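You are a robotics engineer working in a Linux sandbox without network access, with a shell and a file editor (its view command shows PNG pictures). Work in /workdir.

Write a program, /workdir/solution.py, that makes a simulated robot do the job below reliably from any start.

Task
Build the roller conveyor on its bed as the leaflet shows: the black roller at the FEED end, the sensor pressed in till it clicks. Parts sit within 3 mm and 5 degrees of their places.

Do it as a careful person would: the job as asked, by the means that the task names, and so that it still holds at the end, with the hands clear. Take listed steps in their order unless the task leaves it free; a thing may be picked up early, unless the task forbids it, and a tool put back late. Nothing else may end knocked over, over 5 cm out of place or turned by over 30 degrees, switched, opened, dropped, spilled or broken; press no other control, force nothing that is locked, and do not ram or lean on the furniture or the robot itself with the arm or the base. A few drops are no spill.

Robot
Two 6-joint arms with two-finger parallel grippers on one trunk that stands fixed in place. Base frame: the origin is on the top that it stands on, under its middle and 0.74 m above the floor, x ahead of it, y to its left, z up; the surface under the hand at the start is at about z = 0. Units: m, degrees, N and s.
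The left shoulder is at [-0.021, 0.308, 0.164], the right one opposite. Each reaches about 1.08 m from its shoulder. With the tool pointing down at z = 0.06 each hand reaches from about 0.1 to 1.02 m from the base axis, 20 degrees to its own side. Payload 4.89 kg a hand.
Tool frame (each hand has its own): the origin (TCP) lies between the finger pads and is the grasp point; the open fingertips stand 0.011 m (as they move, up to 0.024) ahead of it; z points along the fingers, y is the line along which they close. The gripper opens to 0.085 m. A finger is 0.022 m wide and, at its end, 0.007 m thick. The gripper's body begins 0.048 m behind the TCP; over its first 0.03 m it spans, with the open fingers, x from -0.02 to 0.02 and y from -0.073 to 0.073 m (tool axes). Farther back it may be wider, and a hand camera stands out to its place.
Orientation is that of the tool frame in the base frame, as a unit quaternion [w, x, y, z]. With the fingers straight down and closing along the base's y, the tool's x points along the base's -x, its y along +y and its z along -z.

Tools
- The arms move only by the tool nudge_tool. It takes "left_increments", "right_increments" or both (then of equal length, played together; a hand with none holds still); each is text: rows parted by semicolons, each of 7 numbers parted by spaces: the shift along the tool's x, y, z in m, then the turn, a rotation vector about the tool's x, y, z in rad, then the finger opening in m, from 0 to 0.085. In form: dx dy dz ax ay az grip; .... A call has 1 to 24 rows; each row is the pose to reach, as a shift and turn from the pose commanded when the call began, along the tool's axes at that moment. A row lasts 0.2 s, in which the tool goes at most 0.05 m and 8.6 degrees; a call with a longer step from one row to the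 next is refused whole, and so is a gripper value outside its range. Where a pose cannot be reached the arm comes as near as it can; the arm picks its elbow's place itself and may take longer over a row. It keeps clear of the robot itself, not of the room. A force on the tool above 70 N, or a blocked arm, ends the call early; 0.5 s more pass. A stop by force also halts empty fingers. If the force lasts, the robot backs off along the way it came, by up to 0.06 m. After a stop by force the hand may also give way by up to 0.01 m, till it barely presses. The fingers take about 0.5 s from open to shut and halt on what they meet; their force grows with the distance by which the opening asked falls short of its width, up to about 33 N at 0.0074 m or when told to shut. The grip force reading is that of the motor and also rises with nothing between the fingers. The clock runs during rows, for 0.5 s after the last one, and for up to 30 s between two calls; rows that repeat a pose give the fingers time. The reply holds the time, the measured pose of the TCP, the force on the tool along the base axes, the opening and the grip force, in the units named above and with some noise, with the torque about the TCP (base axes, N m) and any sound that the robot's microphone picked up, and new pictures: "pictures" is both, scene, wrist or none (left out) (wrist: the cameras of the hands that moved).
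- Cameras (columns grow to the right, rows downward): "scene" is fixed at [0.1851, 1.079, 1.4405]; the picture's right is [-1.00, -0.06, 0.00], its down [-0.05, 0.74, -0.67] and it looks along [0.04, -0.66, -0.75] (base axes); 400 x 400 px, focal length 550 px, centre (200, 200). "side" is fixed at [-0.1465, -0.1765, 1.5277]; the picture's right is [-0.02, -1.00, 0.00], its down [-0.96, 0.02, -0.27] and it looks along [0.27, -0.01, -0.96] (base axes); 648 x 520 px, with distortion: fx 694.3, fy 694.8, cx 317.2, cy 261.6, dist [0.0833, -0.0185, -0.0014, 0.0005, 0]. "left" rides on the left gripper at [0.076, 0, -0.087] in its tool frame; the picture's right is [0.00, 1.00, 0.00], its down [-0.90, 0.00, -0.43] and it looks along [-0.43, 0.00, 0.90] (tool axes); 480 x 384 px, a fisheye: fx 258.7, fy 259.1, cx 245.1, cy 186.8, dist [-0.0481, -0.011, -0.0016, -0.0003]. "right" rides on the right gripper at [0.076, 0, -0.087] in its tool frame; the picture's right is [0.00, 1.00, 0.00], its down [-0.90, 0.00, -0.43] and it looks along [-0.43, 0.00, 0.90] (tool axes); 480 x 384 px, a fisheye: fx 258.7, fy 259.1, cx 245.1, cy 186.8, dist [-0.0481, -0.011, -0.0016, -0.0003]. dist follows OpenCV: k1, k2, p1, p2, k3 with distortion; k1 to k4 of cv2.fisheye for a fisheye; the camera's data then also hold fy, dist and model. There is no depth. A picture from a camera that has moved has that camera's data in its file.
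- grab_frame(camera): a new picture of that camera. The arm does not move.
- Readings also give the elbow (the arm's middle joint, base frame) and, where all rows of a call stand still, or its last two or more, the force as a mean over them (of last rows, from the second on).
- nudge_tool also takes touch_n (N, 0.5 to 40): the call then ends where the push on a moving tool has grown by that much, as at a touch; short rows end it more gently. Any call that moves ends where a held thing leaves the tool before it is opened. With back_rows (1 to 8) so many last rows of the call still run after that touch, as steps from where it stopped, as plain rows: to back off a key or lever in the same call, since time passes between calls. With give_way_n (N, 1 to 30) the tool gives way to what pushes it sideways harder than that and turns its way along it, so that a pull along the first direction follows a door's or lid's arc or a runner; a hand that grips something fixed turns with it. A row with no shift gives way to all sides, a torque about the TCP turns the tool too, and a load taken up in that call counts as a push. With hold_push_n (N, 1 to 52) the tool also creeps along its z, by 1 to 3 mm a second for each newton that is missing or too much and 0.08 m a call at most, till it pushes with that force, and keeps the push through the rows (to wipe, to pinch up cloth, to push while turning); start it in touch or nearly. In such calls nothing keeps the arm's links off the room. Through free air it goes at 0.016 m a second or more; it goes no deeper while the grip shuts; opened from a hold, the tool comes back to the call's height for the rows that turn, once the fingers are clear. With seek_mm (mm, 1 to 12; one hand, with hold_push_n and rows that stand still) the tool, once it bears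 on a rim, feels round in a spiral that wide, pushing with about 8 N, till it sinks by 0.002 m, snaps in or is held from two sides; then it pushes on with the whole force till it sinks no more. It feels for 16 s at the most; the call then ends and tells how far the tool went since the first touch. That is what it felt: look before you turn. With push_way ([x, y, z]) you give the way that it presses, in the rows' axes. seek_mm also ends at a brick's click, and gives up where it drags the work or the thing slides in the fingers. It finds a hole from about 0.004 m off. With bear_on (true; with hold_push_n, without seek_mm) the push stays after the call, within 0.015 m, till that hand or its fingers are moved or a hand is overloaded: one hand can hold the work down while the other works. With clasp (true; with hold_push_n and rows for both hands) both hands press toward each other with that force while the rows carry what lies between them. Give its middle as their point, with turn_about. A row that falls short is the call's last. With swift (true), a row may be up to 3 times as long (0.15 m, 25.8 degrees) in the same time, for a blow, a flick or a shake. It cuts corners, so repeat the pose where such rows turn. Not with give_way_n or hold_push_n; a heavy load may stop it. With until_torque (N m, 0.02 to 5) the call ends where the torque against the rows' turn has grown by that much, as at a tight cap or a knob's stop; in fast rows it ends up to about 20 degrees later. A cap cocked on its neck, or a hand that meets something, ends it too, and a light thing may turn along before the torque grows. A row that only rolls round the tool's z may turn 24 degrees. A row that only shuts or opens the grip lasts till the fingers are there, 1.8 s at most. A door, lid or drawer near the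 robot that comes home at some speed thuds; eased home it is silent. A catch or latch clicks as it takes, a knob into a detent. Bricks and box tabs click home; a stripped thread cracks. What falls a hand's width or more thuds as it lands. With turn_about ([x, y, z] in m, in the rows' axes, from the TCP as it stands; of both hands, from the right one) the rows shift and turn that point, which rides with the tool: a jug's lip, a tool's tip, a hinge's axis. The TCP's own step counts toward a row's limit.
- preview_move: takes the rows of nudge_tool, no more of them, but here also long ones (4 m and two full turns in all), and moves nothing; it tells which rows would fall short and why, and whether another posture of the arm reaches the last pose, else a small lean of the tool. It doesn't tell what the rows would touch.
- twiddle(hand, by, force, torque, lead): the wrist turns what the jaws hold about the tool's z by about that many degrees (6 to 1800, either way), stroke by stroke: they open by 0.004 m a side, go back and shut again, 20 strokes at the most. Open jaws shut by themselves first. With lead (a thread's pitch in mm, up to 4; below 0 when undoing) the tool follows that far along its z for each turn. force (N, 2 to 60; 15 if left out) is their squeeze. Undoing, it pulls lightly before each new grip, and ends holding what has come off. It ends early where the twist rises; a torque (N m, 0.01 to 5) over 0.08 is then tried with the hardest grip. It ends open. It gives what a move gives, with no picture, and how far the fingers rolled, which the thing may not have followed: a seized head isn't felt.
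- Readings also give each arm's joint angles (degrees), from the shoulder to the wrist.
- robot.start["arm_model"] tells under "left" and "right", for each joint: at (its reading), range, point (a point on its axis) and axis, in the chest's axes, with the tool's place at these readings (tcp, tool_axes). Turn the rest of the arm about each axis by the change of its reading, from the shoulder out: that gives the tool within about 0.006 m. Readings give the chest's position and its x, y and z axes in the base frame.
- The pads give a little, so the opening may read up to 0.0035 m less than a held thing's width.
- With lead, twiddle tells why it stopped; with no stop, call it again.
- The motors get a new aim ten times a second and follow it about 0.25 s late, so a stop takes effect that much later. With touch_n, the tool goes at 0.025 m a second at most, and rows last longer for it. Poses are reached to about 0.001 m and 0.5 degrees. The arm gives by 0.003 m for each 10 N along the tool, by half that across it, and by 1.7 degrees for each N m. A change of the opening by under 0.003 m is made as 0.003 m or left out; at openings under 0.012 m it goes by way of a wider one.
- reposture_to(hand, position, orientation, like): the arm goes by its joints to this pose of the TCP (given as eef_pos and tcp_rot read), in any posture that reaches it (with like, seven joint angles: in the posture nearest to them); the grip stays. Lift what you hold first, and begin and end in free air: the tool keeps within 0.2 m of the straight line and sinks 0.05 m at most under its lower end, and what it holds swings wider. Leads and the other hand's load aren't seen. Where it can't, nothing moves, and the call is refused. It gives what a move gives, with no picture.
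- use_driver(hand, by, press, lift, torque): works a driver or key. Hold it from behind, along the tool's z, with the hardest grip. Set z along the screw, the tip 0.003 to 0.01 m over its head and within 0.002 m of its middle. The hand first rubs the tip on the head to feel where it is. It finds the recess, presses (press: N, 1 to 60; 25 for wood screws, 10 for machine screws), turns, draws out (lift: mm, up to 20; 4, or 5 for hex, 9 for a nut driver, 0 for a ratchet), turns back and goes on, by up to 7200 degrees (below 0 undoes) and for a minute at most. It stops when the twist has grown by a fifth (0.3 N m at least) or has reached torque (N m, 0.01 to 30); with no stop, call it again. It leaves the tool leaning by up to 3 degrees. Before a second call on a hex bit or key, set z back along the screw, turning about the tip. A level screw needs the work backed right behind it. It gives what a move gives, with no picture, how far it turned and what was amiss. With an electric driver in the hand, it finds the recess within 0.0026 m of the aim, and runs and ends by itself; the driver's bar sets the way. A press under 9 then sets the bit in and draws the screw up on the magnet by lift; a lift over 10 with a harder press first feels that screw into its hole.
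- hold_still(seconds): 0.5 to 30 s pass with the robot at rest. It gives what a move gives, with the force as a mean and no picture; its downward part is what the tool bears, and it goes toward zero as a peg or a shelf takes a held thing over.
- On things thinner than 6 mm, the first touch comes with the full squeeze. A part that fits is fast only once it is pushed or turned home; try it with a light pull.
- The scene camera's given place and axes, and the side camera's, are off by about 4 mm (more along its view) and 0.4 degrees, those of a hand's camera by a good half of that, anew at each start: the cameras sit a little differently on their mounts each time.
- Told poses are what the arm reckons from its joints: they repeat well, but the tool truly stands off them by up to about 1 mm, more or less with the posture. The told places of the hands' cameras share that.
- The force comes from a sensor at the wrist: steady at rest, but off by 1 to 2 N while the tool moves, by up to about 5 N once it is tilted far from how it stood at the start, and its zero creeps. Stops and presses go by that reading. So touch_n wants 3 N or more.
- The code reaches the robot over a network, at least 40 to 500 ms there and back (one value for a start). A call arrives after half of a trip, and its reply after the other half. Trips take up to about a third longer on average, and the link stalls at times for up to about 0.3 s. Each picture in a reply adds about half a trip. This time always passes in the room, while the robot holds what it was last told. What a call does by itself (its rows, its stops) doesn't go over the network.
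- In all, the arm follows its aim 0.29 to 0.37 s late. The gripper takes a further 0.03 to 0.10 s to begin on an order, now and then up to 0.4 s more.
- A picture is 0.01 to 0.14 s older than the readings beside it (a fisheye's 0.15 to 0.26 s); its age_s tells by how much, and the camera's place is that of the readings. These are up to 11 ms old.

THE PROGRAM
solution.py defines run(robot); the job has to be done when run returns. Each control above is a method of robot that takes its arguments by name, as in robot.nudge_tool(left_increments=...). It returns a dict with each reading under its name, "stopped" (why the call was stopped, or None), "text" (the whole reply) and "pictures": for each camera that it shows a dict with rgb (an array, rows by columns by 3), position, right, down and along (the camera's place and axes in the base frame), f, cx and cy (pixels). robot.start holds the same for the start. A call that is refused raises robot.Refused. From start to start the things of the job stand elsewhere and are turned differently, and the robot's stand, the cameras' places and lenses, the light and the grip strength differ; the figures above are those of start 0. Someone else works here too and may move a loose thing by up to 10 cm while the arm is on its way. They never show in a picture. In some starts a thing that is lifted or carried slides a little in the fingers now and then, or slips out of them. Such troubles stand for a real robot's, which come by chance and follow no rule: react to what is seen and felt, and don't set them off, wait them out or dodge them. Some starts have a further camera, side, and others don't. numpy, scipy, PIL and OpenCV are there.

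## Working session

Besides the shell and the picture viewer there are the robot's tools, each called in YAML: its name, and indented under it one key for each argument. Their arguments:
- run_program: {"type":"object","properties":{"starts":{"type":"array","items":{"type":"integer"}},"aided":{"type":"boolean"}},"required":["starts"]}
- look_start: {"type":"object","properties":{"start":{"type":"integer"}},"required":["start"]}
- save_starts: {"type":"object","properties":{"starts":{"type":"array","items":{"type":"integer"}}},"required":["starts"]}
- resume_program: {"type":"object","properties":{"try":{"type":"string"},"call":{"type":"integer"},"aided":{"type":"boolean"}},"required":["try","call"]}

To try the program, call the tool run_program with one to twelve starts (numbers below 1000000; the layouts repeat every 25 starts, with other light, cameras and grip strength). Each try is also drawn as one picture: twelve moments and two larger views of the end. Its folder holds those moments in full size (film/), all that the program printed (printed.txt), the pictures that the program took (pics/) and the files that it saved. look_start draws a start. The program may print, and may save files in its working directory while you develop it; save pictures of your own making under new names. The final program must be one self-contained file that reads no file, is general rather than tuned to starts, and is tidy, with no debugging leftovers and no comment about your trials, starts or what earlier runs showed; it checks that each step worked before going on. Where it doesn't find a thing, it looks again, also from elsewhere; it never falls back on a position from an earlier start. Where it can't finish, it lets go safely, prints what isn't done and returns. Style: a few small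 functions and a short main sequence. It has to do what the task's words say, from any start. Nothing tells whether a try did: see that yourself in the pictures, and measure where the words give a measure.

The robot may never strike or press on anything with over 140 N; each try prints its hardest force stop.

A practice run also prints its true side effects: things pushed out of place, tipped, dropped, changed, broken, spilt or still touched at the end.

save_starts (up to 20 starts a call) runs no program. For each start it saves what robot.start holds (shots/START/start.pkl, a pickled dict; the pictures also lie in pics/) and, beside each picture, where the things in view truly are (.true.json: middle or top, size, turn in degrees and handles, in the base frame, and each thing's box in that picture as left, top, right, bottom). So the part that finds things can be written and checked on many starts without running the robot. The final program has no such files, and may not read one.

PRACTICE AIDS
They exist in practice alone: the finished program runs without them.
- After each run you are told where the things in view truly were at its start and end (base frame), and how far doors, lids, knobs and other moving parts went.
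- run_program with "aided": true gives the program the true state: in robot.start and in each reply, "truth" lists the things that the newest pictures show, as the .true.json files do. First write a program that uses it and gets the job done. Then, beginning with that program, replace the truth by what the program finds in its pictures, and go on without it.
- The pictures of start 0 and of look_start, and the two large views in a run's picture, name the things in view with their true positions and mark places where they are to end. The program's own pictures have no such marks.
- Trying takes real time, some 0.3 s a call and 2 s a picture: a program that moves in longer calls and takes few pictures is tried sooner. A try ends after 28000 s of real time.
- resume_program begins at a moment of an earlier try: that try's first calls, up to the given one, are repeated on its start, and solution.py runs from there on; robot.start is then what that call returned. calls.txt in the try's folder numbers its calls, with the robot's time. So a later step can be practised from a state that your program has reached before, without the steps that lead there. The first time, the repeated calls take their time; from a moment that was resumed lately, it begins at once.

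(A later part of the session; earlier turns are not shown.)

```bash
cd /workdir; cat src/d_motion.py src/e_vision.py
```

```text
from c_arm import *


LINK_FLOOR = 0.04   # the links stay this high, clear of the parts' holders
ARM_MARGIN = 0.016  # the robot keeps its arms this much farther apart than it keeps an arm from itself


class Slipped(Setback):
    """The part left the fingers."""


def between(start, goal, count):
    """Poses along the straight way from one pose to another, without the first."""
    step = offset(start, goal)
    return [start @ twist(step * k / count) for k in range(1, count + 1)]


def densify(waypoints):
    """Postures along straight joint moves through the waypoints."""
    legs = [np.linspace(a, b, int(np.abs((b - a) * [1.6, 1.6, 1.2, 0.8, 0.8, 0.4]).max() / 0.035) + 2)[1:]
            for a, b in itertools.pairwise(waypoints)]
    return np.concatenate([waypoints[:1], *legs])


def rows_along(tools, stride=0.04):
    """Poses along a path, spaced for the robot's rows and eased at both ends."""
    errors = np.array([pose_error(a, b) for a, b in itertools.pairwise(tools)])
    clock = np.r_[0, np.cumsum(np.maximum(errors[:, 0] / stride, errors[:, 1] / 7.5) + 1e-6)]
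    pace = np.ones(int(np.ceil(clock[-1])) + 2)
    pace[[0, -1]] = 0.5
    rows = []
    for time in np.cumsum(pace) / pace.sum() * clock[-1]:
        k = min(np.searchsorted(clock, time), len(clock) - 1) - 1
        share = (time - clock[k]) / (clock[k + 1] - clock[k])
        rows.append(tools[k] @ twist(offset(tools[k], tools[k + 1]) * share))
    return rows


class Arm(Linkage):
    """One arm: its readings, its moves and its camera."""

    def __init__(self, robot, side):
        super().__init__(np.add(robot.start["arm_model"][side]["point"][0], robot.start["chest position"]))
        self.robot, self.side = robot, side
        self.other = None
        self.grip = WIDE_OPEN
        self.load, self.held, self.origin = None, 0.0, []
        self.unsure, self.parked = False, None
        self.sounds = []
        self.camera_error = np.eye(4)
        self.white = np.median(robot.start["pictures"][side]["rgb"][40:200, 120:360], axis=(0, 1)) * 1.2
        self.read(robot.start)
        self.mount = inverse(self.pose) @ told_pose(robot.start["pictures"][side])

    def read(self, reply):
        w, x, y, z = reply[self.side + "_tcp_rot"]
        self.pose = shift(*reply[self.side + "_eef_pos"])
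        self.pose[:3, :3] = Rotation.from_quat([x, y, z, w]).as_matrix()
        self.opening = reply[self.side + "_grip_width"]
        self.force = np.array(reply[self.side + "_ft_force"])
        self.torque = np.array(reply[self.side + "_wrist_torque"])
        self.sounds += [line for line in reply["text"].split("\n") if line.startswith("heard")]

    @property
    def posture(self):
        return self.solve(self.pose, strict=False)

    @property
    def lost_load(self):
        return self.load is not None and self.opening < self.held - 0.004

    def body(self, posture=None):
        posture = self.posture if posture is None else posture
        return self.solids(posture, self.opening)

    def rows(self, poses):
        """The poses as the robot's rows; past half a turn the rotation vectors run on without a jump."""
        steps = np.array([offset(self.pose, pose) for pose in poses])
        for last, step in itertools.pairwise(steps[:, 3:]):
            step[:] = min(step, step - 2 * np.pi * unit(step), key=lambda vector: np.linalg.norm(vector - last))
        return {self.side + "_increments": ";".join(" ".join(f"{v:.5f}" for v in (*step, self.grip)) for step in steps)}

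    def nudge(self, poses, **guards):
        """One call of the robot; tells why it stopped early, or None."""
        reply = self.robot.nudge_tool(**self.rows(poses), **guards)
        self.read(reply)
        self.other.read(reply)
        if reply["stopped"] and "as was asked" not in reply["stopped"]:  # dev
            log("    STOP", self.side, reply["stopped"][:200], self.pose[:3, 3], self.opening)  # dev
        for line in reply["text"].split("\n"):  # dev
            if "heard" in line or "leant" in line or "struck" in line or "out of reach" in line:  # dev
                log("    NOTE", line)  # dev
        for arm in self, self.other:
            if arm.lost_load:
                raise Slipped(f"the {arm.load.kind.name} slipped out of the fingers")
        return reply["stopped"]

    def follow(self, poses, **guards):
        """Runs through the poses and settles; tells why it stopped early, or None."""
        poses = [*poses, poses[-1], poses[-1]]
        size = int(np.ceil(len(poses) / np.ceil(len(poses) / 24)))
        for first in range(0, len(poses), size):
            batch = poses[first:first + size]
            stopped = self.nudge(batch, **guards)
            if stopped:
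                return stopped
            if pose_error(self.pose, batch[-1])[0] > 0.012:
                return "fell short"
            if first + size < len(poses):
                self.pose = batch[-1]
        return None

    def glide(self, goal, stride=0.025, **guards):
        """A straight move."""
        return self.follow(rows_along([self.pose, goal], stride), **guards)

    def press(self, force, **guards):
        """Bears straight down with a force."""
        return self.nudge([self.pose] * 8, hold_push_n=force, push_way=(-self.pose[2, :3]).tolist(), **guards)

        self.grip = float(np.clip(opening, 0, WIDE_OPEN))
        self.follow([self.pose] * 2)

    def objection(self, poses):
        """Asks the robot whether it would follow a path from where it stands; tells why not, or None."""
        picks = np.unique(np.linspace(0, len(poses) - 1, 24).round().astype(int))
        try:
            text = self.robot.preview_move(**self.rows([poses[k] for k in picks]))["text"]
        except self.robot.Refused as refusal:
            return str(refusal)
        if "fall short" in text:  # dev
            log("    preview:", text[:160])  # dev
        return text if "fall short" in text else None

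    def gaps(self, postures, obstacles, opening, load=None, other=None):
        """For each posture, the gaps to the robot itself, with the other arm's body if given, and to the obstacles."""
        tools, links = self.forward(postures)
        points, room = hand_points(round(opening, 3))
        if load is not None:
            extra, extra_room = load.skin(0.02)
            points, room = np.r_[points, extra], np.r_[room, extra_room]
        hand = points @ tools[:, :3, :3].transpose(0, 2, 1) + tools[:, None, :3, 3]
        beads, first = link_beads(links), LINK_BEADS[0]
        radii = np.repeat(LINK_RADII, LINK_BEADS)[first:]
        robot = MAST + (other or Solids()).grown(ARM_MARGIN)
        own, free = self.self_gap(links, beads, hand, room), (beads[:, first:, 2] - radii).min(1) - LINK_FLOOR
        for points, room in (beads[:, first:], radii), (hand, room):
            own, free = np.minimum(own, robot.gap(points, room)), np.minimum(free, obstacles.gap(points, room))
        return own, free

    def raised(self, tool, height, way):
        """The posture with the tool drawn along a way until it is at that height, or None."""
        rise = max(height - tool[2, 3], 0) / max(way[2], 0.5)
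        return self.solve(shift(*way * rise) @ tool)

    def detours(self, start, end, heights):
        """Lists of postures to pass on the way from one to another, the lowest and plainest first."""
        tools = self.forward([start, end])[0]
        if pose_error(*tools)[0] < 0.09:
            yield []
        ends = [[self.raised(tool, height, way) for height in heights for way in (UP, -tool[:3, 2])] for tool in tools]
        ends = [[posture for posture in above if posture is not None] for above in ends]
        pairs = sorted(itertools.product(*map(enumerate, ends)), key=lambda pair: pair[0][0] + pair[1][0])
        yield from ([first, last] for (_, first), (_, last) in pairs)
        yield []
        random = np.random.default_rng(0)
        for scale in (0.15, 0.4, 0.8) * 70:
            via = np.clip((start + end) / 2 + random.normal(size=6) * [1, 0.7, 1, 1, 0.7, 2] * scale, *POSTURE_RANGE)
            first, last = ([above[random.integers(len(above))]] if above and random.random() < 0.8 else []
                           for above in ends)
            yield [*first, via, *last]

    def paths(self, start, end, obstacles, opening, load, other):
        """Tool poses along clear ways between two postures; the margin asked for shrinks toward the ends."""
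        if start is None or end is None:
            return
        own, free = self.gaps([start, end], obstacles, opening, load, other)
        if own[1] < 0.003 or free[1] < 0.004:
            log("    route: goal blocked", own[1], free[1])  # dev
            return
        heights = np.array([0.18, 0.28])
        if load is not None:
            hanging = max(-(load.shell(0.1) @ tool[2, :3]).min() for tool in self.forward([start, end])[0])
            heights = np.array([0.075, 0.11, 0.15, 0.25]) + max(hanging, 0.025)
        for vias in self.detours(start, end, heights):
            path = densify([start, *vias, end])
            tools = self.forward(path)[0]
            from_ends = [np.linalg.norm(tools[:, :2, 3] - tools[k, :2, 3], axis=1) * 0.25 - 0.004 for k in (0, -1)]
            needs = [np.minimum(np.minimum(gap[0] + from_ends[0], gap[1] + from_ends[1]), 0.022) for gap in (own, free)]
            if all(np.all(gap >= need[::stride]) for stride in (5, 1) for gap, need in
                   zip(self.gaps(path[::stride], obstacles, opening, load, other), needs)):
                yield list(tools)
        log("    route: none", own, free, np.degrees(start).round(), np.degrees(end).round())  # dev

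    def route(self, goal, obstacles, then=()):
        """A clear way to a goal that the robot would follow, and on to the poses in then; or None."""
        paths = self.paths(self.posture, self.solve(goal), obstacles, self.opening,
                           self.load and self.load.solids, self.other.body())
        for tools in itertools.islice(paths, 5):
            objection = self.objection([*rows_along(tools, 0.1), *then])
            if objection is None:
                return tools
            if "no clear posture" in objection:
                break
        return None

    def travel(self, goal, obstacles, then=()):
        """Goes to a pose round the obstacles; tells whether there was a way."""
        tools = self.route(goal, obstacles, then)
        if tools is None:
            return False
        stopped = self.follow(rows_along([self.pose, *tools[1:]], 0.028 if self.load else 0.04))
        if stopped:
            raise Setback(f"the {self.side} arm stopped on its way: {stopped}")
        return True

    def aimed(self, eye, target, heading=0.0):
        """The tool pose that puts the camera at eye, facing a target, the fingers toward a heading."""
        along = unit(np.subtract(target, eye))
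        right = unit(np.cross(turn("z", heading)[:3, 0], along))
        camera = shift(*eye)
        camera[:3, :3] = np.c_[right, np.cross(along, right), along]
        return camera @ inverse(self.mount)


def told_pose(picture):
    pose = shift(*picture["position"])
    pose[:3, :3] = Rotation.from_matrix(np.c_[picture["right"], picture["down"], picture["along"]]).as_matrix()
    return pose
from b_parts import *
from d_motion import *


# ---------------------------------------------------------------- seeing

def ramp(values, low, high):
    return np.clip((values - low) / (high - low), 0, 1)


class View:
    """A picture from a hand camera, with the pixels that the robot covers marked."""

    def __init__(self, picture, arm, blockers):
        self.arm, self.tool = arm, arm.pose
        self.centre = np.array([picture["cx"], picture["cy"]])
        self.focal = np.array([picture["f"], picture["fy"]])
        self.lens = np.r_[picture["dist"][3::-1], 1]
        self.image = cv2.GaussianBlur(picture["rgb"].astype(np.float32), (0, 0), 0.7)
        self.clear = self.uncovered(blockers)
        self.evidence = {}

    @property
    def pose(self):
        return self.tool @ self.arm.mount @ self.arm.camera_error

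    def uncovered(self, blockers):
        height, width = self.image.shape[:2]
        flat = (np.mgrid[1.5:height:4, 1.5:width:4][::-1].reshape(2, -1).T - self.centre) / self.focal
        table = np.linspace(0, 1.4, 50)
        angle = np.interp(np.hypot(*flat.T), table * np.polyval(self.lens, table ** 2), table)
        rays = np.c_[unit(flat) * np.sin(angle)[:, None], np.cos(angle)] @ self.pose[:3, :3].T
        eye = self.pose[:3, 3]
        ends = eye + rays * (eye[2] - 0.02) / np.maximum(-rays[:, 2:], 0.2)
        apart = [Solids(*solid) for solid in blockers if Solids(*solid).distance(eye) > 0.005]
        clear = (angle < 0.98) & ~joined(apart).hides(eye, ends)
        clear = cv2.erode(np.float32(clear).reshape(height // 4, -1), np.ones((3, 3)))
        return cv2.resize(clear, (width, height), interpolation=cv2.INTER_NEAREST)

    def project(self, points):
        """Pixels of points given in the camera's axes."""
        radius = np.hypot(points[..., 0], points[..., 1]) + 1e-9
        angle = np.minimum(np.arctan2(radius, points[..., 2]), 1.4)
        scale = angle * np.polyval(self.lens, angle ** 2) / radius
        return points[..., :2] * scale[..., None] * self.focal + self.centre

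    def pixels(self, points):
        return self.project(apply(inverse(self.pose), points))

    def shows(self, colour):
        """For each pixel, from 0 to 1, how much it looks like a part of that colour."""
        if colour not in self.evidence:
            self.evidence[colour] = np.float32(colour_evidence(self.image / self.arm.white, colour))
        return self.evidence[colour]


def sample(image, pixels):
    """Image values at a list or a table of pixels; zero outside."""
    if pixels.size == 0:
        return np.zeros(pixels.shape[:-1] + image.shape[2:])
    values = cv2.remap(image, np.float32(pixels if pixels.ndim == 3 else pixels[None]), None, cv2.INTER_LINEAR)
    return values if pixels.ndim == 3 else values[0]


HUES = {"blue": (229, 14, 0.3), "yellow": (49, 7, 0.4), "orange": (19, 7, 0.48), "red": (0, 7, 0.3)}


def colour_evidence(image, colour):
    hue, saturation, value = cv2.split(cv2.cvtColor(np.float32(image), cv2.COLOR_RGB2HSV))
    if colour in HUES:
        middle, width, palest = HUES[colour]
        off = np.abs((hue - middle + 180) % 360 - 180)
        return ramp(off, width + 4, width) * ramp(saturation, palest, palest + 0.12)
    grey = ramp(saturation, 0.35, 0.15)
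    return {"black": ramp(value, 0.6, 0.35) * ramp(saturation, 0.45, 0.25),
            "vivid": cv2.dilate(ramp(saturation, 0.56, 0.62), np.ones((7, 7))),
            "silver": grey * ramp(np.log(value + 0.01), -1.0, 0.7),
            "white": grey * ramp(np.log(value + 0.01), -0.4, 0.5),
            "ink": ramp(np.log(image.min(2) + 0.01), 0, -1.4)}[colour]


def find_edges(view, pixels, normals, reach, shiny):
    """How far along each normal the likeliest edge lies, and its contrast; on shiny parts hue counts most."""
    steps = np.arange(-reach - 1.5, reach + 1.51, 0.5)
    profile = sample(view.image, pixels[:, None] + steps[:, None] * normals[:, None])
    change = profile[:, 2:] - profile[:, :-2]
    if shiny:
        change = 2.5 * change - 2 * change.mean(2, keepdims=True)
    slope = np.linalg.norm(change, axis=2) / np.sqrt(profile[:, 1:-1].sum(2) + 30)
    before, peak, after = slope[:, :-2], slope[:, 1:-1], slope[:, 2:]
    steps = steps[2:-2]
    merit = np.minimum(peak, 1.5) * np.exp(-(steps / reach) ** 2) * (peak >= before) * (peak > after)
    best = np.arange(len(pixels)), merit.argmax(1)
    bend = np.minimum(before[best] - 2 * peak[best] + after[best], -1e-6)
    return steps[best[1]] + np.clip(0.25 * (before[best] - after[best]) / bend, -0.5, 0.5), peak[best] * (merit[best] > 0)


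def visible_edges(kind, view, in_camera, screens):
    """The edge points of a part that a view shows, and the piece of edge that each stands for."""
    eye = inverse(in_camera)[:3, 3]
    points, ways = kind.outline(eye)
    seen = sample(view.clear, view.project(apply(in_camera, points))) > 0.99
    seen &= np.abs(np.sum(unit(points - eye) * unit(ways), axis=1)) < 0.97
    points, ways = points[seen], ways[seen]
    screens = screens.at(inverse(view.pose @ in_camera)) + kind.solids + (kind.marks or Solids())
    seen = ~screens.hides(eye, points)
    return points[seen], ways[seen]


def fit_edges(kind, views, in_camera, spread, screens=Solids(), reaches=(6, 4, 3, 2, 1.5, 1.5)):
    """Finds the parameters for which in_camera(parameters, view) lays the part's edges on the pictures'.

    The parameters start at zero, give or take the spread. Returns them; the share of edges found, in which
    the few across a long part count as much as the many along it; and the pixels of edge found, less those missed.
    """
    state, spread, shiny = np.zeros(len(spread)), np.asarray(spread), kind is SILVER_ROLLER
    for stage, reach in enumerate(reaches):
        if stage % 3 == 0:
            edges = [visible_edges(kind, view, in_camera(state, view), screens) for view in views]
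        rows = []
        for view, (points, ways) in zip(views, edges):
            if len(points) > 5:
                pose = in_camera(state, view)
                pixels = view.project(apply(pose, points))
                tangents = (view.project(apply(pose, points + ways * 0.05)) - pixels) / 0.05
                normals = unit(tangents)[:, ::-1] * [1, -1]
                moved = np.array([apply(in_camera(state + step, view), points) for step in np.diag(spread) * 0.01])
                rows.append((np.sum((view.project(moved) - pixels) * normals, axis=2).T * 100,
                             *find_edges(view, pixels, normals, reach, shiny),
                             np.abs(unit(ways)[:, 0]) < 0.5, np.linalg.norm(tangents, axis=1)))
        if sum(len(row[0]) for row in rows) < 20:
            return state, 0.0, 0.0
        slopes, misses, contrasts, across, lengths = map(np.concatenate, zip(*rows))
        step = np.zeros(len(state))
        for _ in range(4):
            weights = ramp(contrasts, 0.15, 0.8) / (1 + ((misses - slopes @ step) / (0.3 * reach)) ** 2) / reach ** 2
            step = np.linalg.solve(slopes.T * weights @ slopes + np.eye(len(state)),
                                   slopes.T * weights @ misses - state / spread)
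        state = state + step * spread
    misses, sharp = np.abs(misses - slopes @ step), ramp(contrasts, 0.15, 0.45)
    found = (misses < 1) * sharp
    shares = [(found[group].sum() + found.mean()) / (group.sum() + 1) for group in (across, ~across)]
    fit_edges.last = misses, sharp, contrasts, lengths, across  # dev
    return state, np.sqrt(np.prod(shares)), lengths @ (sharp / (1 + (misses / 0.7) ** 2) - 0.3)


@dataclass(eq=False)
class Thing:
    """A part, or a fixture, where it was last seen."""
    kind: Kind
    pose: np.ndarray
    support: float = 0.0            # the share of its edges that the pictures bore out
    views: list = field(default_factory=list)
    evidence: float = 0.0           # and how many pixels of edge speak for it
    flat: bool = False              # whether it is known to lie flat on the table

    @property
    def solids(self):
        return (self.kind.solids + (self.kind.marks or Solids())).at(self.pose)

    @property
    def middle(self):
        return apply(self.pose, self.kind.core.mean(0))

    @property
    def lowest(self):
        return apply(self.pose, self.kind.core)[:, 2].min() - 1.5 * MM

    @property
    def footing(self):
        """The holder that it must be lying on, if it is off the table."""
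        return blocks((-60, 60, -60, 60, -10, min(self.lowest, HOLDER_HEIGHT) / MM - 1)).at(shift(*self.middle[:2]))


class Group:
    """Things that are fitted together, as one rigid part."""
    marks = None

    def __init__(self, things):
        self.things = things
        self.solids = joined(thing.solids for thing in things)
        self.core = np.array([thing.middle for thing in things])

    def outline(self, eye):
        lines = [(thing.pose, *thing.kind.outline(apply(inverse(thing.pose), eye))) for thing in self.things]
        return (np.concatenate([apply(pose, points) for pose, points, _ in lines]),
                np.concatenate([ways @ pose[:3, :3].T for pose, _, ways in lines]))


def plan_view(views, colour, points):
    """A colour's evidence on a level grid, averaged over the views that see each point."""
    total, weights = np.full(points.shape[:2], 0.002), np.full(points.shape[:2], 0.01)
    for view in views:
        pixels, eye = view.pixels(points), view.pose[:3, 3]
        seen, evidence = sample(view.clear, pixels), sample(view.shows(colour), pixels)
        if colour in ("silver", "white"):
            seen *= 1 - sample(view.shows("vivid"), pixels)
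            disc = cv2.getStructuringElement(cv2.MORPH_ELLIPSE, (13, 13))
            evidence = np.clip(3 * cv2.morphologyEx(np.maximum(evidence, seen < 0.9), cv2.MORPH_TOPHAT, disc), 0, 1)
        weight = seen * (eye[2] / np.linalg.norm(points - eye, axis=2)) ** 4 / eye[2]
        total += weight * evidence
        weights += weight
    return np.float32(total / weights)


def candidates(kind, views, area, lifts):
    """Poses within an area (x0, x1, y0, y1), so high off the table, at which templates match; the best first."""
    y, x = np.mgrid[area[2]:area[3]:CELL, area[0]:area[1]:CELL]
    found = []
    for (rest, templates), lift in itertools.product(kind.templates, lifts):
        plans = {height: plan_view(views, kind.colour, np.stack([x, y, np.full_like(x, height + lift)], -1))
                 for height in templates}
        size = len(next(iter(templates.values())))
        symmetric = all(np.allclose(t, t[::-1, ::-1], atol=1e-5) for t in templates.values())
        yaws = np.arange(-110, -69, 4) if kind is LEAFLET else np.arange(0, 180 if symmetric else 360, 270 / size)
        best, best_yaw = np.zeros(x.shape, np.float32), np.zeros(x.shape)
        for yaw in yaws:
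            spin = cv2.getRotationMatrix2D((size // 2, size // 2), -yaw, 1)
            match = sum(cv2.filter2D(plans[height], -1, cv2.warpAffine(template, spin, (size, size)),
                                     borderType=cv2.BORDER_REPLICATE) for height, template in templates.items())
            best_yaw[match > best] = yaw
            best = np.maximum(best, match)
        peaks = (best == cv2.dilate(best, np.ones((11, 11)))) & (best > 0.08)
        found += [(best[k], shift(x[k], y[k], lift) @ turn("z", best_yaw[k]) @ rest) for k in zip(*np.nonzero(peaks))]
    return sorted(found, key=lambda match: -match[0])


def refit(thing, views, screens=Solids(), spread=(0.005, 0.005, 0.003, 0.04, 0.04, 0.08), **options):
    """The thing with its pose fitted to the views."""
    pivot = shift(*thing.middle)
    rest = inverse(pivot) @ thing.pose
    state, support, evidence = fit_edges(
        thing.kind, views, lambda state, view: inverse(view.pose) @ pivot @ twist(state) @ rest,
        np.where([0, 0, *[thing.flat] * 3, 0], 1e-6, spread), screens, **options)
    return Thing(thing.kind, pivot @ twist(state) @ rest, support, views, evidence, thing.flat)


def colour_share(thing, views, screens=Solids()):
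    """How much of the thing's visible surface has its colour."""
    points = apply(thing.pose, thing.kind.core)
    values = []
    for view in views:
        pixels = view.pixels(points)
        seen = (sample(view.clear, pixels) > 0.99) & ~screens.hides(view.pose[:3, 3], points)
        values.extend(sample(view.shows(thing.kind.colour), pixels[seen]))
    return np.sum(values) / (len(values) + 5)


def nearest_views(views, point, count):
    """The closest views that have a clear sight of the point's surroundings."""
    around = point + 0.03 * np.array([[0, 0, 0], [1, 0, 0], [-1, 0, 0], [0, 1, 0], [0, -1, 0]])
    views = [view for view in views if sample(view.clear, view.pixels(around)).mean() > 0.3]
    return sorted(views, key=lambda view: np.linalg.norm(view.pose[:3, 3] - point))[:count]


def fit_askew(guess, views, screens):
    """The best fit of a thing that may lean on something, from starts that are tilted along it and across it."""
    points = apply(guess.pose, guess.kind.core) - guess.middle
    along = np.linalg.svd(points[:, :2], full_matrices=False)[2][0]
    axes = shift(*guess.middle) @ turn("z", np.degrees(np.arctan2(along[1], along[0])))
    starts = [axes @ turn("y", pitch) @ turn("x", roll) @ inverse(axes) @ guess.pose
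              for pitch in (0, -8, 8, -18, 18) for roll in ((0, -22, 22) if guess.kind.edges[0].size else (0,))]
    fits = [refit(Thing(guess.kind, pose), views, screens, (0.008, 0.008, 0.008, 0.1, 0.1, 0.1),
                  reaches=(12, 9, 7, 5, 3, 2, 1.5)) for pose in starts]
    return max(fits, key=lambda fit: fit.support + colour_share(fit, views, screens) / 2 - 10 * max(-fit.lowest, 0))


def is_known(thing, known, kin):
    """Whether it lies in known solids, or in each view right in front of a part of its kind."""
    points = apply(thing.pose, thing.kind.core)
    eyes = [view.pose[:3, 3] for view in thing.views]
    return (np.mean(known.distance(points) < 0) > 0.15
            or all(kin.hides(eye, eye + 3 * (points - eye)).mean() > 0.7 for eye in eyes))


def find(kind, count, views, area, known=Solids(), kin=Solids(), fallen=False):
    """Up to so many things of a kind that the views show apart from what is known, the surest first."""
    found, tries = [], 0
    for match, pose in candidates(kind, views, area, np.arange(0, 0.08, 0.013) if fallen else [0]):
        guess = Thing(kind, pose)
        guess.views = nearest_views(views, guess.middle, 8)
        if is_known(guess, known, kin):
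            continue
        thing = (fit_askew if fallen else refit)(guess, guess.views, known)
        share = colour_share(thing, thing.views, known)
        if thing.support > 0.35 and share > kind.least_share and not is_known(thing, known, kin):
            found.append((thing.support + (match if kind.colour in ("silver", "white") else share), thing))
        tries += 1
        if tries == count * len(kind.templates) + (8 if fallen else 4):
            break
    things = []
    for _, thing in sorted(found, key=lambda entry: -entry[0]):
        if all(other.solids.distance(apply(thing.pose, kind.core)).min() > 0 for other in things):
            things.append(thing)
    return things[:count]
```

```bash
cd /workdir; cat src/f_cell.py src/g_plan.py
```

```text
from e_vision import *


# ---------------------------------------------------------------- the workplace

KIT = {FRAME: 2, RAIL: 2, END_STOP: 1, ARCH: 1, BLACK_ROLLER: 1, SENSOR: 1, SILVER_ROLLER: 5}
ON_BARE_TABLE = RAIL, SENSOR
TABLE = blocks((-1000, 1500, -1500, 1500, -100, 0))
WALLS = blocks((410, 900, -1500, 1500, 0, 2000), (-1000, 900, -1200, -730, 0, 2000))
UNSEEN_ROOM = blocks((-500, 900, -1000, 1200, -50, 50), (560, 700, -600, 400, 0, 220),
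                     (680, 900, -1000, 1200, 0, 1500), (-500, 900, -900, -640, 0, 1500))
TENT = blocks((-210, 210, 0, 300, -40, 0)).at(SHEET) + blocks((-210, 210, 120, 195, 0, 230))
HOME = 0.3
PARKS = {HOME: 0, 0.7: 0.2, 1.2: 0.3, 2.0: 0.6, -0.5: 1.5}  # headings for an idle arm, and their costs
STATIONS = (0.45, 0.38), (0.52, 0.33), (0.42, 0.42)


class Cell:
    """The two arms, their pictures, and where everything was last seen."""

    def __init__(self, robot):
        self.robot = robot
        self.arms = left, right = Arm(robot, "left"), Arm(robot, "right")
        left.other, right.other = right, left
        self.views, self.loose, self.placed = [], [], []
        self.bed = self.leaflet = None
        self.bare_spots, self.fallen, self.tried = [], set(), []

    def things(self, but=None):
        """The solids of everything on the table."""
        return TENT.at(self.leaflet.pose).grown(0.01) + joined(
            thing.solids for thing in [self.bed, *self.loose, *self.placed] if thing is not but)

    def obstacles(self, but=None, floor=0.0):
        if self.leaflet is None:
            return UNSEEN_ROOM
        return TABLE.grown(floor) + WALLS.at(shift(*self.bed.pose[:2, 3])) + self.things(but)

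    def go(self, arm, goal, then=()):
        """Travels to a pose, well above the parts' low wooden holders; tells whether there was a way."""
        held = arm.other.load.solids.at(arm.other.pose) if arm.other.load else Solids()
        return arm.travel(goal, self.obstacles(floor=HOLDER_HEIGHT) + held, then)

    def snap(self, arm):
        picture = self.robot.grab_frame(camera=arm.side)["pictures"][arm.side]
        self.views.append(View(picture, arm, (arm.body() + arm.other.body() + MAST).grown(0.001)))
        return self.views[-1]

    def heard(self, *words):
        return any(word in sound for word in words for arm in self.arms for sound in arm.sounds)

    def settle(self, part):
        """Counts a part as placed; once all of its kind are, any that still seem loose were mistaken."""
        self.placed.append(part)
        if sum(other.kind is part.kind for other in self.placed) == KIT[part.kind]:
            self.loose = [other for other in self.loose if other.kind is not part.kind]

    def note(self, parts):
        """Adds newly seen parts to the loose ones, as far as any of their kind are missing; returns those."""
        for part in parts:
            if sum(other.kind is part.kind for other in self.loose + self.placed) < KIT[part.kind]:
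                self.loose.append(part)
        return [part for part in parts if part in self.loose]

    def free_spots(self, part):
        """The bare spots of the table that have room for a part, the handiest first."""
        spots = [spot for spot in self.bare_spots if self.things(but=part).distance(spot) > part.kind.length / 2 + 0.03]
        return sorted(spots, key=lambda spot: np.linalg.norm(spot - self.bed.middle - [0.07, 0, 0]))

    def parks(self, arm):
        """The headings at which there is room to park an arm, each with its body there."""
        postures = [park_posture(arm, heading) for heading in PARKS]
        free = arm.gaps(postures, self.obstacles(), WIDE_OPEN)[1]
        return {heading: arm.body(posture) for heading, posture, gap in zip(PARKS, postures, free) if gap > 0.01}

    def park(self, arm, heading=HOME):
        """Takes an arm up and out of the way; tells whether there was a way."""
        goal, arm.parked = arm.tool(park_posture(arm, heading)), heading
        return pose_error(arm.pose, goal)[0] < 0.01 or self.go(arm, goal)

    def survey(self, height, ahead):
        """Pictures of the whole table, from two stations for each arm."""
        inner, outer = sorted(self.arms, key=lambda arm: abs(arm.pose[1, 3]))
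        views = []
        for arm, y in (outer, 0.48), (inner, 0.16), (inner, 0.48), (outer, 0.16):
            for reach in 0.21, -0.09:
                if self.go(arm, arm.aimed((ahead, y * arm.mirror, height), (ahead + reach, y * arm.mirror, 0))):
                    views.append(self.snap(arm))
        return views

    def calibrate(self, arm):
        """Measures how the camera really sits on its mount, and its white, from several rolls over the bed."""
        self.park(arm.other)
        posture = arm.solve(shift(*self.bed.pose[:2, 3], 0.19) @ turn("y", 180), strict=False)
        for roll in -2.3, -0.8, 0.8, 2.3:
            if self.go(arm, arm.tool([*posture[:5], roll])):
                self.snap(arm)
        views = [view for view in self.views if view.arm is arm]
        bed = shift(*self.bed.pose[:2, 3]) @ turn("z", heading_of(self.bed.pose))
        state, support, _ = fit_edges(
            BED, views, lambda state, view: inverse(view.tool @ arm.mount @ twist(state[6:])) @ bed @ twist(state[:6]),
            [0.01, 0.01, 1e-6, 1e-6, 1e-6, 0.05, 0.003, 0.003, 0.004, 0.005, 0.005, 0.005],
            reaches=(8, 6, 4, 3, 2, 1.5, 1.5, 1.5))
        if support < 0.5:
            raise Setback(f"the {arm.side} camera cannot be checked on the bed")
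        arm.camera_error, self.bed.pose = twist(state[6:]), bed @ twist(state[:6])
        bare = apply(self.bed.pose, np.linspace((-0.06, 0, 0.012), (0.06, 0, 0.012), 30))
        arm.white = np.median([sample(view.image, view.pixels(bare)) for view in views[-3:]], axis=(0, 1))
        for view in views:
            view.evidence.clear()

    def explore(self):
        """Finds the bed, the leaflet and the parts."""
        for arm in self.arms:
            arm.glide(shift(z=max(0.36 - arm.pose[2, 3], 0.001)) @ arm.pose)
        for station in STATIONS:
            self.survey(*station)
            beds = find(BED, 1, self.views, (0.05, 0.6, -0.6, 0.6))
            leaflets = find(LEAFLET, 1, self.views, (0.25, 0.8, -0.7, 0.7))
            if beds and leaflets:
                self.bed, self.leaflet = beds[0], leaflets[0]
                break
        else:
            raise Setback("the bed and the leaflet are not in sight")
        self.loose = find(ARCH, 1, self.views, self.table_area())
        for arm in sorted(self.arms, key=lambda arm: abs(arm.pose[1, 3])):
            self.calibrate(arm)
        self.loose = []
        for kind, count in KIT.items():
            self.loose += find(kind, count, self.views, self.table_area(), self.things() + self.bed.solids.grown(0.015))
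        self.bare_spots = [part.middle for part in self.loose if part.kind in ON_BARE_TABLE]

    def table_area(self):
        x, y = self.bed.pose[:2, 3]
        return x - 0.36, x + 0.42, y - 0.72, y + 0.72

    def aims(self, arm, point, distance):
        """The tool poses, each with its posture, from which an arm can see a point without touching anything."""
        aims = [shift(*point) @ turn("z", yaw) @ turn(axis, tilt) @ turn("y", 180) @ shift(-0.03, 0, -distance)
                for yaw in range(0, 360, 45) for axis, tilt in
                (("y", 0), ("y", -25), ("y", 20), ("x", 30), ("x", -30), ("y", -45), ("x", 55), ("x", -55))]
        aims = [(aim, arm.solve(aim)) for aim in aims if arm.solve(aim) is not None]
        if not aims:
            return []
        if not arm.other.load:
            self.park(arm.other)
        own, free = arm.gaps([posture for _, posture in aims], self.obstacles(), arm.opening, other=arm.other.body())
        blockers = arm.other.body() + arm.foot + MAST + self.things().grown(-0.004).above(point[2] + 0.03)
        return [(aim, posture) for (aim, posture), gap in zip(aims, np.minimum(own, free))
                if gap > 0.02 and not blockers.hides((aim @ arm.mount)[:3, 3], point[None])[0]]

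    def look_at(self, point, count=2, distance=0.13, along=UP, facing=None):
        """Pictures of a point by a free hand: from one of the directions facing it, or else well apart across a line."""
        def cost(arm, aim, posture):
            eye = (aim @ arm.mount)[:3, 3]
            worth = min([np.linalg.norm(np.cross(eye - view.pose[:3, 3], along)) for view in views] + [0.12])
            if facing is not None:
                worth = 0.5 * np.max(facing @ unit(eye - point))
            return lean(aim) / 40 + np.abs(posture - arm.posture).max() / 4 - worth / 0.04

        views = []
        for arm in sorted(self.arms, key=lambda arm: abs(np.linalg.norm(arm.shoulder - point) - 0.42)):
            aims = self.aims(arm, point, distance) if len(views) < count and not arm.load else []
            for _ in range(min(len(aims), 5)):
                aims.sort(key=lambda entry: cost(arm, *entry))
                if len(views) < count and self.go(arm, aims.pop(0)[0]):
                    views.append(self.snap(arm))
        return views


def park_posture(arm, heading):
    return np.array([heading * arm.mirror, -0.25, 1.6, 0, 0, 0])
from f_cell import *


# ---------------------------------------------------------------- choosing a grasp

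STANDOFF = 0.045
HEADROOM = 0.012
LIFT = 0.006    # more headroom after a pick
SLIDE = 0.025   # and over a seat, as a part may have slid in the fingers
AS_IT_IS = [np.eye(4)]


@dataclass
class Transfer:
    """How one arm takes a part from one place to another."""
    arm: Arm
    grasp: np.ndarray    # the tool in the part's axes
    twin: np.ndarray     # the part in its new place's axes
    width: float
    opening: float       # of the fingers, on the way in
    release: float       # and on the way out
    park: float          # the heading of the other arm meanwhile

    def resembles(self, other):
        distance, angle = pose_error(self.grasp, other.grasp)
        return self.arm is other.arm and distance < 0.012 and angle < 20 and pose_error(self.twin, other.twin)[1] < 50


def rolled_up(part):
    """The turns about a roller's own axis at which it may be taken; for other parts, no turn."""
    if part.kind.solids is not ROLLER_SHAPE:
        return AS_IT_IS
    upright = np.degrees(np.arctan2(-part.pose[2, 1], part.pose[2, 2]))
    return [turn("x", upright + roll) for roll in (0, -15, 15, -30, 30, -45, 45)]


def strain(posture):
    """A cost for a far-turned wrist, and for an elbow that is stretched or folded."""
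    return abs(posture[5]) / 8 + abs(posture[2] - 2) ** 2 / 2


def clearance(arm, tool, rise, obstacles, width):
    """The widest safe opening at a tool pose, the postures on the ways in and out, and a cost; or None."""
    tools = [tool, tool @ shift(z=-0.015), tool @ shift(z=-STANDOFF), shift(z=rise / 2) @ tool, shift(z=rise) @ tool]
    postures = [arm.solve(pose) for pose in tools]
    if any(posture is None for posture in postures):
        return None
    for spare, need in (0.022, 0.002), (0.012, 0.002), (0.007, 0.001), (0.0045, -0.0005):
        own, free = arm.gaps(postures, obstacles, width + spare)
        if own.min() < -0.01 or free.min() < -0.012:
            return None
        if own.min() > 0.006 and free[:3].min() > need:
            return width + spare, postures, 0.4 * ramp(free[:3].min(), 0.003, 0)
    return None


def crowding(own):
    """A cost for coming so near the robot itself that it may refuse."""
    return 3 * ramp(own.min(), 0.028, 0.012)


def parking(arm, postures, opening, parks):
    """A cost, and the heading at which the other arm stands clearest of some postures."""
    costs = {None: np.inf}
    for park, body in parks.items():
        own = arm.gaps(postures, Solids(), opening, other=body)[0]
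        costs[park] = PARKS[park] + crowding(own) if own.min() > 0.006 else np.inf
        if crowding(own) == 0:
            break
    return min(costs.values()), min(costs, key=costs.get)


def transfers(cell, part, place, twins, arms):
    """The workable ways to carry a part to a place, about the best first."""
    options = []
    for (cost, grasp, width), roll in itertools.product(part.kind.grasps, rolled_up(part)):
        start = part.pose @ roll @ grasp
        for arm in arms if lean(start) < 62 else ():
            first = arm.solve(start)
            for twin in twins if first is not None else ():
                end = place @ twin @ grasp
                last = arm.solve(end) if lean(end) < 92 else None
                if last is not None:
                    effort = cost + lean(start) / 25 + lean(end) / 35 + strain(first) + strain(last)
                    options.append((effort, arm, grasp, roll, twin, width))
    around, rise, ready = cell.obstacles(but=part), part.kind.entry + HEADROOM, []
    at_start, parks = around + part.solids + part.footing, {arm: cell.parks(arm.other) for arm in arms}
    for cost, arm, grasp, roll, twin, width in sorted(options, key=lambda option: option[0]):
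        while ready and ready[0][0] < cost:
            yield ready.pop(0)[1]
        start = clearance(arm, part.pose @ roll @ grasp, rise, at_start, width)
        end = start and clearance(arm, place @ twin @ grasp, rise, around + part.kind.solids.at(place @ twin), width)
        risk, park = parking(arm, start[1] + end[1], start[0], parks[arm]) if end else (np.inf, None)
        if risk < np.inf:
            transfer = Transfer(arm, roll @ grasp, twin @ inverse(roll), width, start[0], end[0], park)
            bisect.insort(ready, (cost + start[2] + end[2] + risk, transfer), key=lambda entry: entry[0])
    yield from (transfer for _, transfer in ready)


def passable(cell, part, place, transfer):
    """Whether the part, once lifted, has a clear way to above its new place."""
    arm, rise = transfer.arm, part.kind.entry + HEADROOM
    return any(arm.paths(arm.solve(shift(z=rise + LIFT) @ part.pose @ transfer.grasp),
                         arm.solve(shift(z=rise + SLIDE) @ place @ transfer.twin @ transfer.grasp),
                         cell.obstacles(but=part, floor=HOLDER_HEIGHT), transfer.width,
                         part.kind.solids.at(inverse(transfer.grasp)),
                         arm.other.body(park_posture(arm.other, transfer.park))))


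def unlike(transfers, known, count):
    """Up to so many transfers that resemble none of the known ones, to which they are added."""
    for transfer in itertools.islice((new for new in transfers if not any(map(new.resembles, known))), count):
        known.append(transfer)
        yield transfer


def ways(cell, part, place, tried):
    """The transfers to a place that differ from those tried, and for which the way is clear."""
    options = unlike(transfers(cell, part, place, part.kind.twins, cell.arms), tried, 16)
    return (transfer for transfer in options if passable(cell, part, place, transfer))


def stopovers(cell, part, seat):
    """Transfers that put a part down on the bare table, so that it can go to its seat from there; and where."""
    kind, spots = part.kind, cell.free_spots(part)
    for (rest, _), yaw, spot in itertools.product(kind.rests[::-1], (180, 135, 225, 90, 270, 45, 315, 0), spots):
        turned = Thing(kind, turn("z", yaw) @ rest)
        stand = shift(*(spot - turned.middle)[:2], -turned.lowest) @ turned.pose
        if any(ways(cell, Thing(kind, stand), seat, [])):
            yield from ((transfer, stand @ transfer.twin) for transfer in ways(cell, part, stand, []))


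def meeting(cell, kind, give, take):
    """A pose in the air, low and if possible not over the bed, at which two hands can both hold a part; or None."""
    options = []
    for yaw, roll in itertools.product(range(0, 360, 30), (-60, -40, -20, 20, 40, 60)):
        tilted = turn("z", yaw) @ turn("x", roll)
        if max(lean(tilted @ give.grasp), lean(tilted @ take.grasp)) < 75:
            for spot in itertools.product((0.2, 0.28, 0.36, 0.44), np.linspace(-0.3, 0.3, 7), (0.11, 0.17, 0.24)):
                pose = shift(*spot) @ tilted
                postures = [hold.arm.solve(pose @ hold.grasp @ shift(z=-back))
                            for hold in (give, take) for back in (0, STANDOFF)]
                if all(posture is not None for posture in postures):
                    over_bed = ramp(cell.bed.solids.distance(np.array(spot) * [1, 1, 0]), 0.12, 0)
                    options.append((sum(map(strain, postures)) / 2 + 12 * spot[2] + 2 * over_bed, pose, postures))
    obstacles = cell.obstacles(floor=HOLDER_HEIGHT)
    for _, pose, postures in sorted(options, key=lambda option: option[0]):
        gaps = (hold.arm.gaps(mine, obstacles, hold.opening, other=other.arm.solids(theirs, other.opening))
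                for hold, mine, other, theirs in ((give, postures[:2], take, postures[2]),
                                                  (take, postures[2:], give, postures[0])))
        if (obstacles + MAST).distance(apply(pose, kind.core)).min() > 0.035 and all(np.min(gap) > 0.02 for gap in gaps):
            return pose
    return None


def handovers(cell, part, seat):
    """For a long part that lies the wrong way up: one hand's grasp, the other's, and where they meet."""
    kind = part.kind
    for giver in sorted(cell.arms, key=lambda arm: abs(np.linalg.norm(arm.shoulder - part.middle) - 0.42)):
        takes = [take for twin in kind.twins
                 for take in unlike(transfers(cell, Thing(kind, seat @ twin), seat, [twin], [giver.other]), [], 12)]
        for give in unlike(transfers(cell, part, part.pose, AS_IT_IS, [giver]), cell.tried, 4):
            hand = (hand_solids(give.opening) + finger_solids(give.opening)).at(give.grasp)
            apart = [take for take in takes
                     if hand.distance(apply(take.grasp, hand_points(take.opening)[0])).min() > ARM_MARGIN + 0.028]
            for take in sorted(apart, key=lambda take: abs(take.grasp[0, 3]) / 0.04 + lean(take.grasp) / 20)[:3]:
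                pose = meeting(cell, kind, give, take)
                if pose is not None:
                    yield give, take, pose
                    break
```

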